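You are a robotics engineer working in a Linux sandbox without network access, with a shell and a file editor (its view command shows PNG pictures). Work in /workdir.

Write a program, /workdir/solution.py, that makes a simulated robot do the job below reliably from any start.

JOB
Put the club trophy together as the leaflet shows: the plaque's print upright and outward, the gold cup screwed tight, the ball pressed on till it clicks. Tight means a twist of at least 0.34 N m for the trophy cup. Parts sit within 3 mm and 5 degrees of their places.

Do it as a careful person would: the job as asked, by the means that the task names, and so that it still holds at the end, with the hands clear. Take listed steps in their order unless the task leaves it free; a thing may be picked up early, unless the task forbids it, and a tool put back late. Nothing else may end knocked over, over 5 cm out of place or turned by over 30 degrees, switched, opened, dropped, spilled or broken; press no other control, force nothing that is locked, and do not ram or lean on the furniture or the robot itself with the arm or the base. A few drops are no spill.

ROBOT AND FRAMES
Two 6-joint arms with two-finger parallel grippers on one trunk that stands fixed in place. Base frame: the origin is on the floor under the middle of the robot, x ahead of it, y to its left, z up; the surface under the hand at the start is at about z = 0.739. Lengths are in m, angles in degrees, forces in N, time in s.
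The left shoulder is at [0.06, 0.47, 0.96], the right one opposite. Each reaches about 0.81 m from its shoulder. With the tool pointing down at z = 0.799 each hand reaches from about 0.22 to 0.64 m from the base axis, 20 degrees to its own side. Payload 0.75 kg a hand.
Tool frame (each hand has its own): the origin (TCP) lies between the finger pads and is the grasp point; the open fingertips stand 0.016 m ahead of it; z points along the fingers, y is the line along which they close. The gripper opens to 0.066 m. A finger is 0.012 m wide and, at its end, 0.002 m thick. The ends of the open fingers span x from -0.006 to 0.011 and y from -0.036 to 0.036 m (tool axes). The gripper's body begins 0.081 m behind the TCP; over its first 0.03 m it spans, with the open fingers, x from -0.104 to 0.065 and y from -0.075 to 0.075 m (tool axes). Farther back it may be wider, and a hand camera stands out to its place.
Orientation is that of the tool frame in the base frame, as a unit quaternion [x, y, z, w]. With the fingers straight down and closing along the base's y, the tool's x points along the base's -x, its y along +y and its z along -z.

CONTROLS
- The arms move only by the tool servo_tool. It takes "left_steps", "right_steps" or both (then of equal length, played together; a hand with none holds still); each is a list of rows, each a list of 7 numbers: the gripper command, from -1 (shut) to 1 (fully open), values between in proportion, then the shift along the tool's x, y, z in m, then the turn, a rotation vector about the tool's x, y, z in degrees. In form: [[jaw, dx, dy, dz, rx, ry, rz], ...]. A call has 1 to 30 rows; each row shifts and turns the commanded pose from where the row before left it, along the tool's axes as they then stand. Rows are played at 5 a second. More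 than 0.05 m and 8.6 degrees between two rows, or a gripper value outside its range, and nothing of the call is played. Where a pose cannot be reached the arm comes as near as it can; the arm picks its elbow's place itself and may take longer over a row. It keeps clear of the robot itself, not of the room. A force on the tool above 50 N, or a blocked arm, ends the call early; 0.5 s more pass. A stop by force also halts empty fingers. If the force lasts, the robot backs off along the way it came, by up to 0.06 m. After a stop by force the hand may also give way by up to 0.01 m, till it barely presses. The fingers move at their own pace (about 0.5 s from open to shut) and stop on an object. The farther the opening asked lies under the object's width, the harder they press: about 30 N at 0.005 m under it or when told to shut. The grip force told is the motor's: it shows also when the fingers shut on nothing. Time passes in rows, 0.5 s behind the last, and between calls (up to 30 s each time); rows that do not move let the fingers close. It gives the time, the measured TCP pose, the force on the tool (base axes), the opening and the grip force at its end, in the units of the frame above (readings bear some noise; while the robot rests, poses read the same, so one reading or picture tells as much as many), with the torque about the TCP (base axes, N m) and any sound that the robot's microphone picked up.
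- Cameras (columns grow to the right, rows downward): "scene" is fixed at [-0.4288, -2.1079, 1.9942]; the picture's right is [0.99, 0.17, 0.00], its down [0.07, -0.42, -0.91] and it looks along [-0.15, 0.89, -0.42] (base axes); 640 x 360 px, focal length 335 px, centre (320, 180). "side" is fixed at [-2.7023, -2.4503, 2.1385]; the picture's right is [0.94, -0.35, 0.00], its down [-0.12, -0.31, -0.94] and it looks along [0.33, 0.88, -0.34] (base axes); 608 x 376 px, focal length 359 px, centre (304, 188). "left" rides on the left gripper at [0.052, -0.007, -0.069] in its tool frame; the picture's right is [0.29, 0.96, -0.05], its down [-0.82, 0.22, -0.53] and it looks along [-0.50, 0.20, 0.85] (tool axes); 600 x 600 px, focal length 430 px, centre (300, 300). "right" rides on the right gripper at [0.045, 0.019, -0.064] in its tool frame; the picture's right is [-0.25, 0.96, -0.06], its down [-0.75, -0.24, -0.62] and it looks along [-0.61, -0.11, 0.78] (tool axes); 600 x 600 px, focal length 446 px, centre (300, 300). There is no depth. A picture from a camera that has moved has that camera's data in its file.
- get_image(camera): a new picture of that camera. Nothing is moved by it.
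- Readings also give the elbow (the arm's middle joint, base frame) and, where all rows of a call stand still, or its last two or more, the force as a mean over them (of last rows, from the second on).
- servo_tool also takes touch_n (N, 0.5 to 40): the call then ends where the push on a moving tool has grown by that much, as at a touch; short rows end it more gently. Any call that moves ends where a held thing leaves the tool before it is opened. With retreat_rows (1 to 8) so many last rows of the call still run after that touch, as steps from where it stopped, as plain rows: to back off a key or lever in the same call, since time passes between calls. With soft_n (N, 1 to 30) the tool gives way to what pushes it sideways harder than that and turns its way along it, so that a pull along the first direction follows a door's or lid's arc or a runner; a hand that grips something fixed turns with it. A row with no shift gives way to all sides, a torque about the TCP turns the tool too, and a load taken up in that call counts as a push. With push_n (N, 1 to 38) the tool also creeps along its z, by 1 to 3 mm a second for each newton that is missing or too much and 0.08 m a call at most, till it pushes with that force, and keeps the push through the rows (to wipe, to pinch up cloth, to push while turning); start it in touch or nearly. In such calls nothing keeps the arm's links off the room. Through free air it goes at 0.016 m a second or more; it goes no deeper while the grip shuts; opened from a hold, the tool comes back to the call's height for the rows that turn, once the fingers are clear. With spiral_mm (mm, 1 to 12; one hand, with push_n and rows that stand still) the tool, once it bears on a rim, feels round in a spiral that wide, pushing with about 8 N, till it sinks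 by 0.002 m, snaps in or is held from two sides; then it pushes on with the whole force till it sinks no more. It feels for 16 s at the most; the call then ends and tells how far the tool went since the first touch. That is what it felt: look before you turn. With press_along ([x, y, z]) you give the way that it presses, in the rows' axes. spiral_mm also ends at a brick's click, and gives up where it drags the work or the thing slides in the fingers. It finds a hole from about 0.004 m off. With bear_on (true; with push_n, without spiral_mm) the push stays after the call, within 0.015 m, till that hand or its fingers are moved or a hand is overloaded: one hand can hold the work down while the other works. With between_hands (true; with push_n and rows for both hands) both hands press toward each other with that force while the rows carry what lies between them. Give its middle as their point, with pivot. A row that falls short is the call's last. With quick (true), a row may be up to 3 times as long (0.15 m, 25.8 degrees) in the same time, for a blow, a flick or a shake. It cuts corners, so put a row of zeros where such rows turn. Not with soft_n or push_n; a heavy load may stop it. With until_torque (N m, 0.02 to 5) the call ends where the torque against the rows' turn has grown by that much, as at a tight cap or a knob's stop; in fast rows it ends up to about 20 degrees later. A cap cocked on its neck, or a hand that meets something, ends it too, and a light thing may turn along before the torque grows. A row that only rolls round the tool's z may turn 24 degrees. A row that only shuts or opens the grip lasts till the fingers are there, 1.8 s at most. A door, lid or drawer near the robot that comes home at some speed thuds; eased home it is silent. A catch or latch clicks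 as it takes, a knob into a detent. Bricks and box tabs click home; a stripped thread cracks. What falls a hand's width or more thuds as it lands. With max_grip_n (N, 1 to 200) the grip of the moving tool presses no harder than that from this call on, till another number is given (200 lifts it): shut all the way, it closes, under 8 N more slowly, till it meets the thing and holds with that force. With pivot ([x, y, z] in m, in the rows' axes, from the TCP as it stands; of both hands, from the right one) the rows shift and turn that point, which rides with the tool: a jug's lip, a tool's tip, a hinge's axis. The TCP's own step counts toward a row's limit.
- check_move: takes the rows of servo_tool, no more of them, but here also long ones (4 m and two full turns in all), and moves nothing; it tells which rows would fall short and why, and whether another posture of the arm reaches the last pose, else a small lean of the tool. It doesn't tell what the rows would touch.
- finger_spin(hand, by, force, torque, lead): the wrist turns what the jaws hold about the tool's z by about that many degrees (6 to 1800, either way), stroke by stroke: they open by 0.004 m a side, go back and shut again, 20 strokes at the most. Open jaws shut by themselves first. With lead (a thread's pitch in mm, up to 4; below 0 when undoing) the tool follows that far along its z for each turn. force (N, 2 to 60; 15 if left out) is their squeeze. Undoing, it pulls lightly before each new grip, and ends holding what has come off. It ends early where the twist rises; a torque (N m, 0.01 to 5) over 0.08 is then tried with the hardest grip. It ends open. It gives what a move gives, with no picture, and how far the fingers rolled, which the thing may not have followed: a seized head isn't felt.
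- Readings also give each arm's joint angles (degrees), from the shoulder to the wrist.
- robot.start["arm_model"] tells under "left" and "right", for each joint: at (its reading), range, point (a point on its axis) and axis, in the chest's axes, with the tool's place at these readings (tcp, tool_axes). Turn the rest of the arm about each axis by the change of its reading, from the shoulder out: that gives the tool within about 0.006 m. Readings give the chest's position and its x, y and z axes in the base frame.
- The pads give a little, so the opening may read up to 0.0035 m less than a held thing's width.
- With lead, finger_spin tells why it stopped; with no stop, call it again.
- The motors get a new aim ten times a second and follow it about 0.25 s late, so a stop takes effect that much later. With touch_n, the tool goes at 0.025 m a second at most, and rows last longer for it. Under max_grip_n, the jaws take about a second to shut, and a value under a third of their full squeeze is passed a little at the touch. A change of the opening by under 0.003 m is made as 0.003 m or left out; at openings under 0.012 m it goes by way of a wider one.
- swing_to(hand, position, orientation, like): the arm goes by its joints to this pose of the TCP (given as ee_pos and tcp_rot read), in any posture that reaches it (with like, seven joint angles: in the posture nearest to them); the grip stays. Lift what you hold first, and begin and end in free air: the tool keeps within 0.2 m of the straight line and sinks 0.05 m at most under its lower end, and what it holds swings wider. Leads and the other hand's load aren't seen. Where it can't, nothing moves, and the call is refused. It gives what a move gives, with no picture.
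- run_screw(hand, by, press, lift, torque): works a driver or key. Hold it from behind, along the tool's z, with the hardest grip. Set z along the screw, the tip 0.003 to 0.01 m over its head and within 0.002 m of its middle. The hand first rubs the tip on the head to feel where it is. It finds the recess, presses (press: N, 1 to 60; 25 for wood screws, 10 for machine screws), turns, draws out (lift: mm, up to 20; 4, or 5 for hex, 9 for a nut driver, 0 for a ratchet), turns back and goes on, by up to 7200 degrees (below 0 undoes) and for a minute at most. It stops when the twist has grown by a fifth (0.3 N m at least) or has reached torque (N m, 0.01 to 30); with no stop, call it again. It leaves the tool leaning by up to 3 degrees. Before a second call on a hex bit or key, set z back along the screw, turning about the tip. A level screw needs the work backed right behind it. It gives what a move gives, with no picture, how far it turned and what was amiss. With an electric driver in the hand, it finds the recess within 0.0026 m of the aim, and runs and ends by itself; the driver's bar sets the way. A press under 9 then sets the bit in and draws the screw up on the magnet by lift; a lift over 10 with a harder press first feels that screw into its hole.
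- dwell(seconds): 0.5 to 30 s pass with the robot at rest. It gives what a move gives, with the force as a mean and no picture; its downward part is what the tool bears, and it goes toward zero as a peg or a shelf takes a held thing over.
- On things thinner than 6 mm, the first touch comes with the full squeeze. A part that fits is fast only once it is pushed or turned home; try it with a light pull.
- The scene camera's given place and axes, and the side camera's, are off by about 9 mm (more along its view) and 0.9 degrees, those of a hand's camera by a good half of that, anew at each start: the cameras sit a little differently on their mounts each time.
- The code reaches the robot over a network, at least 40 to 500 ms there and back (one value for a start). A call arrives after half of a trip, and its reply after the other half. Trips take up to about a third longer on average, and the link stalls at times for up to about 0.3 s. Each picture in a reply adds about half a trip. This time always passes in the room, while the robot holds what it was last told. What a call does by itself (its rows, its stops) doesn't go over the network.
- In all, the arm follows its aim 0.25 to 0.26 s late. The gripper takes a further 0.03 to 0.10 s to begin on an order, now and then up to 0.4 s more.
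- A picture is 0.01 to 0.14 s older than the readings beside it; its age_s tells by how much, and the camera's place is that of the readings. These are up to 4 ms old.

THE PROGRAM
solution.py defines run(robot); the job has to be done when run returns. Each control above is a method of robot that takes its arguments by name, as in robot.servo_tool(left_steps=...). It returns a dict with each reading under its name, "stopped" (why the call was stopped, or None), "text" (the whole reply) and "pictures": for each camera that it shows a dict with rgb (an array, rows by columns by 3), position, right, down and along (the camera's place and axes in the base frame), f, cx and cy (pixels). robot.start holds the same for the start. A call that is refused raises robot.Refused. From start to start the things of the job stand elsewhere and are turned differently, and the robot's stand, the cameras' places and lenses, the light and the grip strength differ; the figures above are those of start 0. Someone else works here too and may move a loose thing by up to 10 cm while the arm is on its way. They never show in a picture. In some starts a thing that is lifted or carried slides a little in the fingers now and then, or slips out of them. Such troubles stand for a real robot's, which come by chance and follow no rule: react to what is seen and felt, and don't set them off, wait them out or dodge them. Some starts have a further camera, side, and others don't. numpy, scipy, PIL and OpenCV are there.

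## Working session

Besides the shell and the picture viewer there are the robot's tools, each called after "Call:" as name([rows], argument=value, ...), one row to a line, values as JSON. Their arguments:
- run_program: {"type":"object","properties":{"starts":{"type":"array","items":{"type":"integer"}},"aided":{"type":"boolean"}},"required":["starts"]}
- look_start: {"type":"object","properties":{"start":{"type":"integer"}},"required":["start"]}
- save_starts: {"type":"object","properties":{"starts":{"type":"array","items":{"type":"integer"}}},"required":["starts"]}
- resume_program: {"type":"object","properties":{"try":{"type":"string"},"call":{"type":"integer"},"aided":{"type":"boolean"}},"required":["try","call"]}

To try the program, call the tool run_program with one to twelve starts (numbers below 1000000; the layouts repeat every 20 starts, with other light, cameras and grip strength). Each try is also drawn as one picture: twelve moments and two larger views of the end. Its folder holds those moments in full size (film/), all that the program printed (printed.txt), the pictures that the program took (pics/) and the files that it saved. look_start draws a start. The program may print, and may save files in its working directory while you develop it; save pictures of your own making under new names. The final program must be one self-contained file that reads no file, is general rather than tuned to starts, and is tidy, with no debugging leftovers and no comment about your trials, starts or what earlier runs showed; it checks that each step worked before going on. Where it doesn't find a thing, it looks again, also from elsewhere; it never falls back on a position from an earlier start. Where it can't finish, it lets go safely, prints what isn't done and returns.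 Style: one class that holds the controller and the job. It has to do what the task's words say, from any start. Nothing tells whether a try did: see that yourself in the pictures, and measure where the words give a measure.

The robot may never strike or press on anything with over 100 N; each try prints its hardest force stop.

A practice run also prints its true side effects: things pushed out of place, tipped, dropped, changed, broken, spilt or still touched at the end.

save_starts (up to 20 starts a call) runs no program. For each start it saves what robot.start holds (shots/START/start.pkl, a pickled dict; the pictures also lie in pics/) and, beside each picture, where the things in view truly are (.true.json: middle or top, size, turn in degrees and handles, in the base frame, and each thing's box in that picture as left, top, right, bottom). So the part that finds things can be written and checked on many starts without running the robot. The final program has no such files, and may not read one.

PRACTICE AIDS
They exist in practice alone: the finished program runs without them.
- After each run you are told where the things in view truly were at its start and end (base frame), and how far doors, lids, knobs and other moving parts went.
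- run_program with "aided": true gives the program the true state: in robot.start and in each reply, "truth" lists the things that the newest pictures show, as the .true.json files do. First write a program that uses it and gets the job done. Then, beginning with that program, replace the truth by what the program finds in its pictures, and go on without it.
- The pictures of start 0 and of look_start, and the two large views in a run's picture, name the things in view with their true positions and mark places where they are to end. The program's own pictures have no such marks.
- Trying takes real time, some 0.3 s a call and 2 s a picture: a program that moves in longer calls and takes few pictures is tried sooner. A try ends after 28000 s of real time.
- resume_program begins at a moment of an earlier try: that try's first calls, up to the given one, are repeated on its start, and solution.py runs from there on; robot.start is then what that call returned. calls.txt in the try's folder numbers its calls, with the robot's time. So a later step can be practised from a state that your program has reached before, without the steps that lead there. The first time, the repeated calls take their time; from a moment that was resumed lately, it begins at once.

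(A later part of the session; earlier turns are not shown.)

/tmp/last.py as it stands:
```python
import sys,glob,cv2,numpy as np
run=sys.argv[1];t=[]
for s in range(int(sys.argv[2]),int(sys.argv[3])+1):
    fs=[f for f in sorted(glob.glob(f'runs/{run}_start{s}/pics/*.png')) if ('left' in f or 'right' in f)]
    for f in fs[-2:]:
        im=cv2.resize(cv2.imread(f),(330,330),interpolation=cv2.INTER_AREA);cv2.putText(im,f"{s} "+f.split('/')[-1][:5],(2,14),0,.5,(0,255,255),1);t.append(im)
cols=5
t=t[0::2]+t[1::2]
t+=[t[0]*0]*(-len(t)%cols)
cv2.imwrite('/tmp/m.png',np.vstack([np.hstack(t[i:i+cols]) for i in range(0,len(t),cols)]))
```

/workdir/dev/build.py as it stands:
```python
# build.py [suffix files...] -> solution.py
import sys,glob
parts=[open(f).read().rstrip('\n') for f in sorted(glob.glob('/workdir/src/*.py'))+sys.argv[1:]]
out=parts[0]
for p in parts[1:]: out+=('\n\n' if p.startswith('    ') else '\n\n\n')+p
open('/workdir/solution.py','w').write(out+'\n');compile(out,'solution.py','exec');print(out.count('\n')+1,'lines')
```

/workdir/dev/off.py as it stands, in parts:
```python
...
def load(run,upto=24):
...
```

View /tmp/m.png

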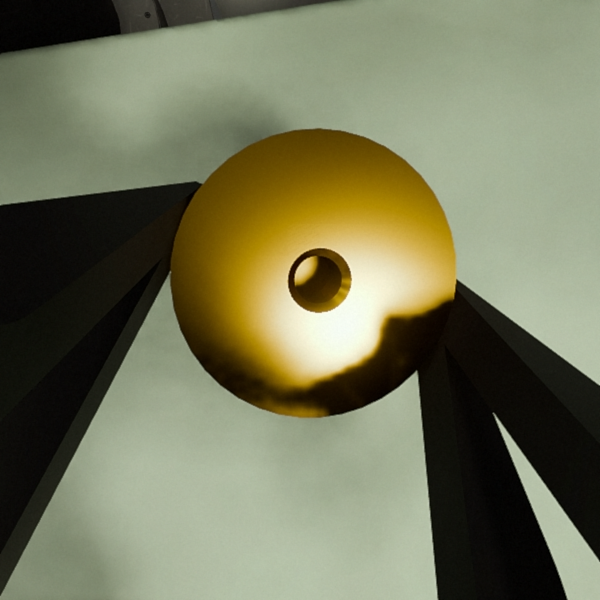

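```bash
cd /workdir && cat > /tmp/g.py <<'E'
import json,numpy as np,cv2
from scipy.spatial.transform import Rotation as R
from scipy.optimize import least_squares
f='runs/053_start136/pics/243_left'
j=json.load(open(f+'.json'));im=cv2.imread(f+'.png').astype(float)
C=np.c_[j['right'],j['down'],j['along']];e=np.array(j['position'])
Rt=R.from_quat([0.247, 0.939, 0.09, -0.221]).as_matrix();p=np.array([0.3369, 0.1882, 0.7866])
m=((im[...,2]>1.25*im[...,0]+3)&(im[...,2]>im[...,1])|(im.min(2)>215)).astype(np.uint8)
c=max(cv2.findContours(m,cv2.RETR_EXTERNAL,cv2.CHAIN_APPROX_NONE)[0],key=len);c=cv2.convexHull(c)[:,0].astype(float)
rays=np.c_[(c-300)/j['f'],np.ones(len(c))]@C.T
def res(x):
    q=e+rays*((x[2]-e[2])/rays[:,2])[:,None];return np.linalg.norm(q[:,:2]-x[:2],axis=1)-0.026
s=least_squares(res,[.333,.194,.792],loss='soft_l1',f_scale=3e-4);top=s.x;print(top,np.std(s.fun))
for z in (16,12,9,4,0,-5):
    for x in (-6,0,6):
        q=p+Rt@np.array([x,0,z])/1e3-top;h=np.cross(Rt[:,1],[0,0,1]);h/=np.linalg.norm(h);h*=np.sign(h@Rt[:,2])
        print('z',z,'x',x,'past axis %.1f below top %.1f'%(q@h*1e3,-q[2]*1e3),end=' | ')
    print()
print(h,Rt[:,1])
E
python /tmp/g.py
```

```text
[0.34098712 0.18462991 0.82883776] 0.004957253088711617
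z 16 x -6 past axis 7.4 below top 59.2 | z 16 x 0 past axis 12.7 below top 56.4 | z 16 x 6 past axis 18.0 below top 53.7 | 
z 12 x -6 past axis 5.5 below top 55.6 | z 12 x 0 past axis 10.9 below top 52.9 | z 12 x 6 past axis 16.2 below top 50.1 | 
z 9 x -6 past axis 4.1 below top 53.0 | z 9 x 0 past axis 9.5 below top 50.2 | z 9 x 6 past axis 14.8 below top 47.5 | 
z 4 x -6 past axis 1.8 below top 48.5 | z 4 x 0 past axis 7.2 below top 45.8 | z 4 x 6 past axis 12.5 below top 43.0 | 
z 0 x -6 past axis 0.0 below top 45.0 | z 0 x 0 past axis 5.3 below top 42.2 | z 0 x 6 past axis 10.7 below top 39.5 | 
z -5 x -6 past axis -2.3 below top 40.6 | z -5 x 0 past axis 3.0 below top 37.8 | z -5 x 6 past axis 8.4 below top 35.0 | 
[-0.86328486  0.50471699 -0.        ] [0.50381175 0.86173651 0.0598657 ]
```

```bash
cd /workdir && sed -i 's/^rays=/c=np.array([[171,275],[457,272],[317,128.5],[312,418.]])\nrays=/' /tmp/g.py && python /tmp/g.py; python - <<'E'
import json,numpy as np
from scipy.spatial.transform import Rotation as R
j=json.load(open('/workdir/runs/053_start136/pics/243_left.json'))
C=np.c_[j['right'],j['down'],j['along']];e=np.array(j['position'])
Rt=R.from_quat([0.247, 0.939, 0.09, -0.221]).as_matrix();p=np.array([0.3369, 0.1882, 0.7866])
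for y in (-25.2,25.2):
  for x in (-6,0,6):
    q=(p+Rt@np.array([x,y,16])/1e3-e)@C;print(x,y,q[:2]/q[2]*j['f']+300)
E
```

```text
[0.3366148  0.19318345 0.78954548] 4.445106268871556e-05
z 16 x -6 past axis -0.7 below top 19.9 | z 16 x 0 past axis 4.6 below top 17.1 | z 16 x 6 past axis 9.9 below top 14.4 | 
z 12 x -6 past axis -2.6 below top 16.3 | z 12 x 0 past axis 2.8 below top 13.6 | z 12 x 6 past axis 8.1 below top 10.8 | 
z 9 x -6 past axis -3.9 below top 13.7 | z 9 x 0 past axis 1.4 below top 10.9 | z 9 x 6 past axis 6.7 below top 8.2 | 
z 4 x -6 past axis -6.2 below top 9.2 | z 4 x 0 past axis -0.9 below top 6.5 | z 4 x 6 past axis 4.4 below top 3.7 | 
z 0 x -6 past axis -8.1 below top 5.7 | z 0 x 0 past axis -2.8 below top 2.9 | z 0 x 6 past axis 2.6 below top 0.2 | 
z -5 x -6 past axis -10.4 below top 1.3 | z -5 x 0 past axis -5.1 below top -1.5 | z -5 x 6 past axis 0.3 below top -4.2 | 
[-0.86328486  0.50471699 -0.        ] [0.50381175 0.86173651 0.0598657 ]
-6 -25.2 [172.82339162 228.45215638]
0 -25.2 [178.06500366 203.75770446]
6 -25.2 [183.74424405 177.00148375]
-6 25.2 [390.32851003 298.6962137 ]
0 25.2 [402.92275872 278.95383796]
6 25.2 [416.46195108 257.73019618]
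```

```bash
cd /workdir && cat > solution.py <<'E'
import numpy as np
from scipy.spatial.transform import Rotation as R
def run(robot):
    up=R.from_quat(robot.start["left_tcp_rot"]).as_matrix()[2]
    for i in range(11):
        r=robot.servo_tool(left_steps=[[-1,*(up*0.006).round(4).tolist(),0,0,0]])
        t=[(t['centre'],t['tilt']) for t in robot.get_image(camera="left").get("truth",[]) if "cup" in str(t)]
        print(r["t"],r["left_ee_pos"],r["left_finger_gap"],t,r["stopped"])
E
```

```text
(no output)
```

Call:
resume_program(try="051_start136", call=199, aided=true)

```text
start 136: the program ran to its end; ended at 544 s after 22 calls; force stops 0; side effects: tr cup is still touched; picture: runs/054_start136/film.png
truly, at the start (base frame, m): trophy base middle [0.475, 0.062, 0.794], turned 9.0 degrees; model cue middle [0.517, -0.167, 0.823], turned -89.0 degrees; model cue middle [0.517, -0.222, 0.823], turned -89.0 degrees; trophy column middle [0.331, 0.101, 0.762], turned 76.0 degrees; marble disc middle [0.318, 0.338, 0.738], turned 59.0 degrees; plaque middle [0.387, -0.194, 0.762], turned -89.0 degrees; trophy cup middle [0.333, 0.193, 0.762], turned 8.0 degrees; wiring chart middle [0.703, -0.185, 0.867], turned 91.0 degrees; trophy leaflet middle [0.7, 0.245, 0.867], turned -89.0 degrees
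truly, at the end (base frame, m): trophy base middle [0.379, -0.064, 0.794], turned 3.0 degrees; model cue middle [0.517, -0.167, 0.823], turned -89.0 degrees; model cue middle [0.517, -0.222, 0.823], turned -89.0 degrees; trophy column middle [0.379, -0.073, 0.802], turned -8.0 degrees; marble disc middle [0.38, -0.073, 0.839], turned 145.0 degrees; plaque middle [0.382, -0.122, 0.762], turned 2.0 degrees; trophy cup middle [0.326, 0.2, 0.808], turned 7.0 degrees; ball finial middle [0.566, -0.313, 0.749], turned 172.0 degrees; trophy leaflet middle [0.7, 0.245, 0.867], turned -89.0 degrees
525.3 [0.3369, 0.1882, 0.7867] 0.0503 [([0.333, 0.194, 0.762], 0)] None
527.0 [0.3356, 0.1893, 0.7871] 0.0503 [([0.331, 0.196, 0.763], 0)] None
528.8 [0.3335, 0.1913, 0.7879] 0.0503 [([0.328, 0.198, 0.764], 2)] None
530.5 [0.332, 0.1927, 0.7918] 0.0503 [([0.327, 0.199, 0.768], 2)] None
532.3 [0.3314, 0.193, 0.7963] 0.0503 [([0.327, 0.2, 0.772], 2)] None
534.0 [0.3311, 0.1935, 0.8024] 0.0503 [([0.326, 0.2, 0.778], 2)] None
535.8 [0.3311, 0.1934, 0.8082] 0.0503 [([0.326, 0.2, 0.784], 2)] None
537.5 [0.331, 0.1938, 0.8141] 0.0503 [([0.326, 0.2, 0.79], 2)] None
539.3 [0.331, 0.1937, 0.8202] 0.0503 [([0.326, 0.2, 0.796], 2)] None
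541.0 [0.3306, 0.1937, 0.8266] 0.0503 [([0.326, 0.2, 0.802], 2)] None
542.8 [0.3305, 0.1941, 0.8324] 0.0503 [([0.326, 0.2, 0.808], 2)] None
```

```bash
cd /workdir && python dev/build.py && cmp solution.py runs/051_start145/solution.py && cmp solution.py runs/050_start126/solution.py && echo identical
python dev/prints.py 051 "{137:(0.302,0.046,0.767,-72),138:(0.254,-0.019,0.78,-108),139:(0.31,0.02,0.77,162),140:(0.389,-0.034,0.768,-165),141:(0.239,-0.065,0.763,-113),142:(0.337,0.024,0.772,-172),143:(0.295,0.018,0.764,11),144:(0.25,-0.024,0.773,-95),145:(0.312,0.012,0.779,-46)}" 0.33; cp /tmp/m.png /tmp/m1.png; python /tmp/last.py 051 137 145; sed -n '/def screw/,$p' solution.py
```

```text
2149 lines
identical
ok
    def screw(self):
        """Runs the cup down its thread by the wrist alone, feeling the twist after every few degrees, and tightens it."""
        def regrip():
            self.lean(hand, 0)
            self.set_jaws(hand, FULL_GAP)
            wound_up = np.r_[self.joints[hand][:5], -158 * DEG * SENSE[hand]]
            self.follow(hand, resample(hand, [self.joints[hand], wound_up], 1, 7.5 * DEG), TOUCH)
            self.loosen("base", spread((2, 2, 0), 0))
            self.loosen("cup", spread((0, 0, 1), 0))
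            self.require(self.look(hand, "cup"), "cup")
            self.settle(hand, pose(self.tool(hand)[:3, :3], (self.place("cup") @ grip)[:3, 3]), PADS, 1.2 * MM)
            self.set_jaws(hand, 0)
            if not self.grasped(hand):
                raise RuntimeError("the fingers missed the cup")
            self.lean(hand, 6)

        def stroke():
            regrip()
            return any(all(self.roll(hand, step) > 0.15 for step in (14, 1, 1)) for _ in range(20))

        grip = shift(z=0.05 * self.size) @ about_y(180) @ shift(z=-0.008)
        hand = self.come_from_above("cup", grip, FULL_GAP)
        self.widths[hand] = KINDS["cup"].grips[0].width
        try:
            if any(stroke() for _ in range(10)) and self.tighten(hand) > ENOUGH_TWIST:
                self.fast.add("cup")
            self.lean(hand, 0)
        finally:
            self.loosen("base", spread((2, 2, 0), (0, 0, 12)), self.rod())
            self.unsettle("cup")
            self.withdraw(hand)
        self.require(self.inspect("base"), "base")
        if "cup" not in self.fast:
            raise RuntimeError("the cup isn't tight yet")

    def press(self):
        """Presses the ball down with the fingertips, ever harder, till it clicks."""
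        above = about_y(np.array([0, -8, 8, -15, 15])) @ shift(z=GLOBE.sphere * self.size + 0.018) @ about_y(180)
        hand = self.come_from_above("ball", above, 0.01)
        self.glide(hand, shift(z=-4 * MM) @ self.tool(hand), 2 * MM, TOUCH)
        try:
            for force in range(6, 60, 4):
                self.lean(hand, force)
                if "ball" in self.fast or self.reply[hand + "_contact_force"][2] > 41:
                    break
        finally:
            self.unsettle("ball")
            self.glide(hand, shift(z=0.04) @ self.tool(hand), force=TOUCH)
        if "ball" not in self.fast:
            raise RuntimeError("the ball didn't click")

    # ------------------------------------------------------------ the job

    def seated(self, name, proud):
        """Whether pictures show a part in its seat. If the first one doesn't, others are taken."""
        views = []
        while len(views) < 3:
            views.append(self.inspect(name, views, (35, 25, 50, 65), self.best_side(name)))
            T = inv(self.goal(name)) @ self.place(name)
            fits = norm(T[:2, 3]) < 3 * MM and -4 * MM < T[2, 3] < proud * self.size + 2.5 * MM
            straight = name == "ball" or angle(T[:3, 2], EZ) < 5 * DEG and self.misfit(name)[0] < 4 * MM
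            if views[-1].seen[name] > 0 and fits and straight:
                return True
        if sum(view.seen[name] for view in views) < 0 or T[2, 3] < -4 * MM:
            self.offered = name
            self.doubt += 0.05 * (name in HOLDERS)
            self.lose(name)
        return False

    def fetch(self, name, aside=False):
        """Takes a part in a grip that suits its seat or, failing that or if it is to go aside, a place on the table."""
        seated = self.parent[name] != "room"
        if self.forms[name] is GLOBE and not seated:
            self.find_peg()
        views = []
        while self.forms[name] is BLANK and len(views) < 3 and not (views and self.place(name)[2, 1] > 0.6):
            views.append(self.inspect(name, views, (45, 35, 55, 70), -4 * self.place(name)[:3, 1]))
            self.read_print(views[-1])
        if name == "column" and self.place(name)[2, 2] < 0.5 and not seated:
            ends = self.state[name] @ scaled(COLUMN_ENDS, self.size)
            self.state[name] = min(ends, key=lambda T: self.options(name, T)[0].min() - T[2, 2])
        costs, plans = self.options(name, self.place(name), seated)
        if not np.isfinite(costs).any():
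            if name in ("plaque", "disc", "column") and not seated and self.slide_out(name):
                return
            raise RuntimeError(f"no hand can take the {name}")
        onward = self.options(name, self.goal(name), True)[0]
        if name not in RELAYS:
            onward = np.minimum(onward, DETOUR)
        elif aside or (costs + onward).min() > costs.min() + DETOUR:
            stop = self.relay(name, lambda _, there: (costs + there).min() - costs.min())
            onward = self.options(name, stop)[0]
        self.pick(name, plans[(costs + onward).argmin()])

    def deliver(self, hand, name):
        least = self.options(name, self.goal(name), True)[0].min()
        if self.forms[name] is BLANK:
            self.show_print(hand)
        elif self.forms[name] is GLOBE:
            self.find_peg()
        elif self.leaving(hand, name, self.goal(name), seated=True)[0] < least + DETOUR:
            self.insert(hand, name)
        elif np.isinf(least):
            raise RuntimeError(f"no hand can put the {name} in")
        elif name in RELAYS:
            self.put_down(hand, name)
        else:
            self.hand_over(hand, name)

    def secure(self, name):
        """Checks a part that was put in, and makes it fast or takes it out again."""
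        fasten = None if name in self.fast else dict(cup=self.screw, ball=self.press).get(name)
        if self.seated(name, SEATS[name].proud if fasten else 0):
            if fasten:
                fasten()
            else:
                self.done.append(name)
        elif name in self.fast:
            self.fast.discard("cup")
            raise RuntimeError(f"the {name} isn't home")
        else:
            self.fetch(name)

    def advance(self, name):
        """Makes the next move of a step, whatever has happened so far."""
        for hand in HANDS:
            if self.held(hand) and not self.grasped(hand):
                self.lose(self.held(hand))
        self.find_missing()
        if self.done and norm(self.site - self.rod()[:2, 3]) > 0.025:
            name = "base"
        for hand in HANDS:
            if self.held(hand) in RELAYS.keys() - {name}:
                self.put_down(hand, self.held(hand))
        if name == "base":
            self.set_up_base()
        elif self.parent[name] == "room":
            self.fetch(name)
        elif self.parent[name] in HANDS:
            self.deliver(self.parent[name], name)
        else:
            self.secure(name)

    def accomplish(self, name):
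        """Keeps at a step until it is done or hopeless, and tells which. If a trouble comes back, it looks anew
        and gives up some of the room that it keeps round the arms."""
        self.daring, self.doubt, troubles = 0.0, 0.0, set()
        for _ in range(PATIENCE):
            try:
                self.advance(name)
            except (RuntimeError, ValueError, self.robot.Refused) as trouble:
                print(f"{name}: {trouble}")
                if str(trouble) in troubles:
                    self.daring = min(self.daring + 3 * MM, 12 * MM)
                    if self.parent.get(name) == "room":
                        self.forget(name)
                troubles.add(str(trouble))
            except LookupError as trouble:
                print(trouble)
                break
            if name in self.done:
                break
        return name in self.done

    def stand_back(self, hand):
        """Lowers what a hand still holds onto a free place, lets go and takes the hand away."""
        name = self.held(hand)
        if name:
            length = max(apply(inv(self.tool(hand)), self.corners(name))[:, 2].max(), 0.016)
            spots = shift(*np.transpose(self.free_spots(name)), self.table + length)
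            tools = (spots[:, None] @ about_z(np.arange(0, 360, 30)) @ about_y(180)).reshape(-1, 4, 4)
            down = tools[self.effort(hand, [HOVER @ tools], margin=0.04, tips=1).argmin()]
            self.travel(hand, shift(z=0.03) @ down)
            self.touch_down(hand, down)
            self.release(hand, name, "room")
        self.park(hand)

    def build(self):
        for hand in HANDS:
            self.photograph(hand, self.robot.start["pictures"][hand])
            self.anchor(hand)
        steps = ["base", *SEATS]
        all(self.accomplish(name) for name in steps)
        for hand in sorted(HANDS, key=lambda h: bool(self.held(h))):
            try:
                self.stand_back(hand)
            except (RuntimeError, ValueError, LookupError, self.robot.Refused) as trouble:
                print(f"the {hand} hand isn't clear: {trouble}")
        left = [name for name in SEATS if name not in self.done]
        print("Not done: " + ", ".join(left) if left else "The trophy is put together.")


def run(robot):
    TrophyBuilder(robot).build()
```

View /tmp/m1.png

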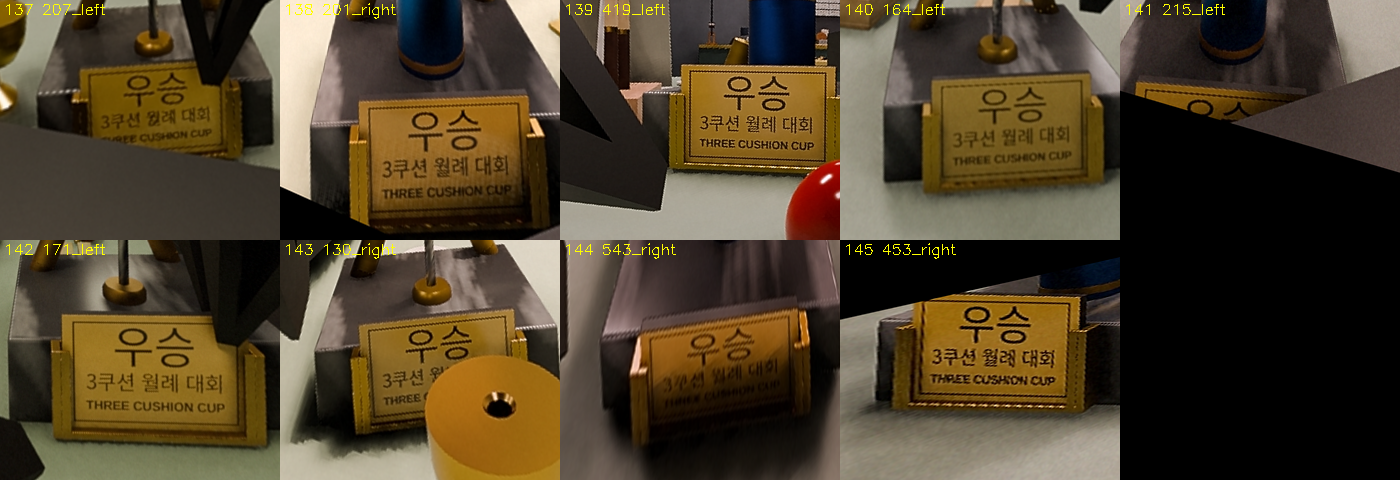

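View /tmp/m.png

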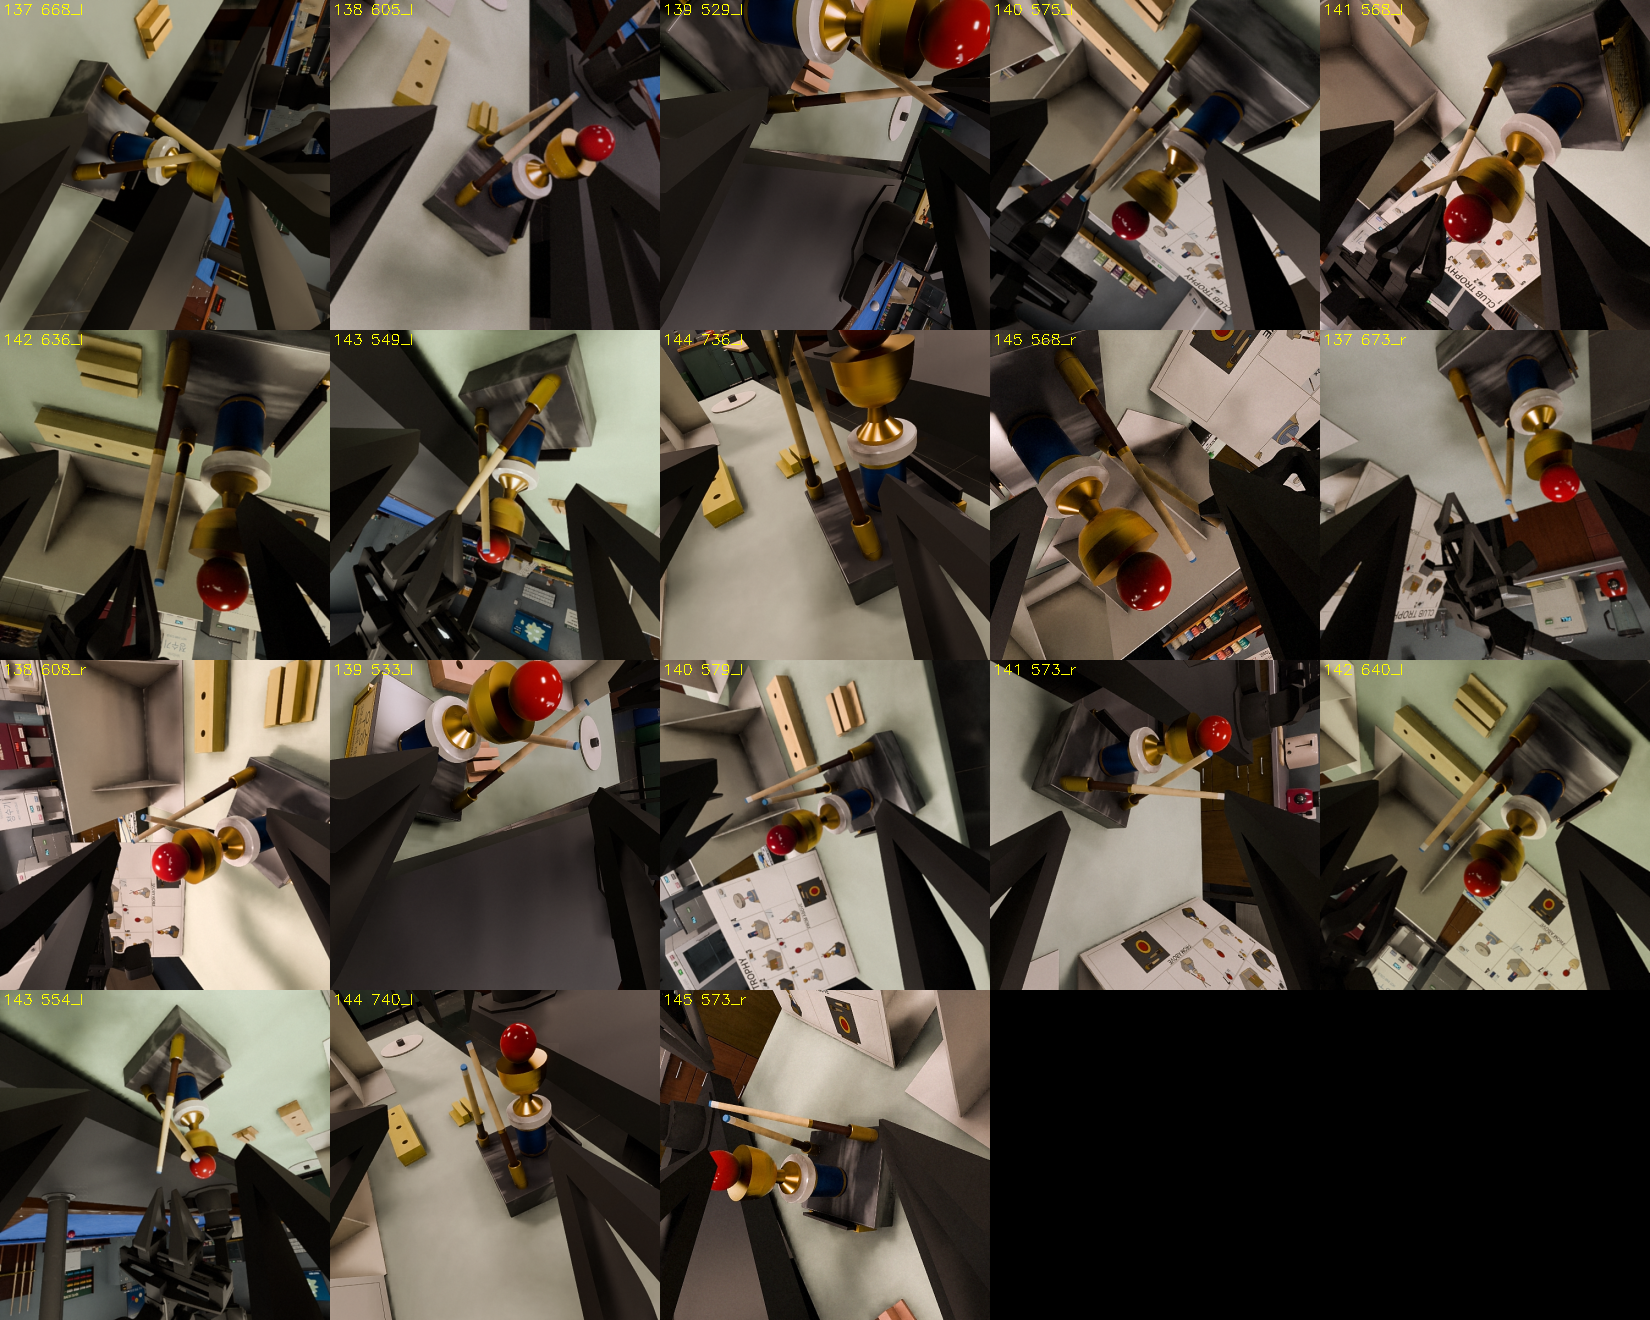

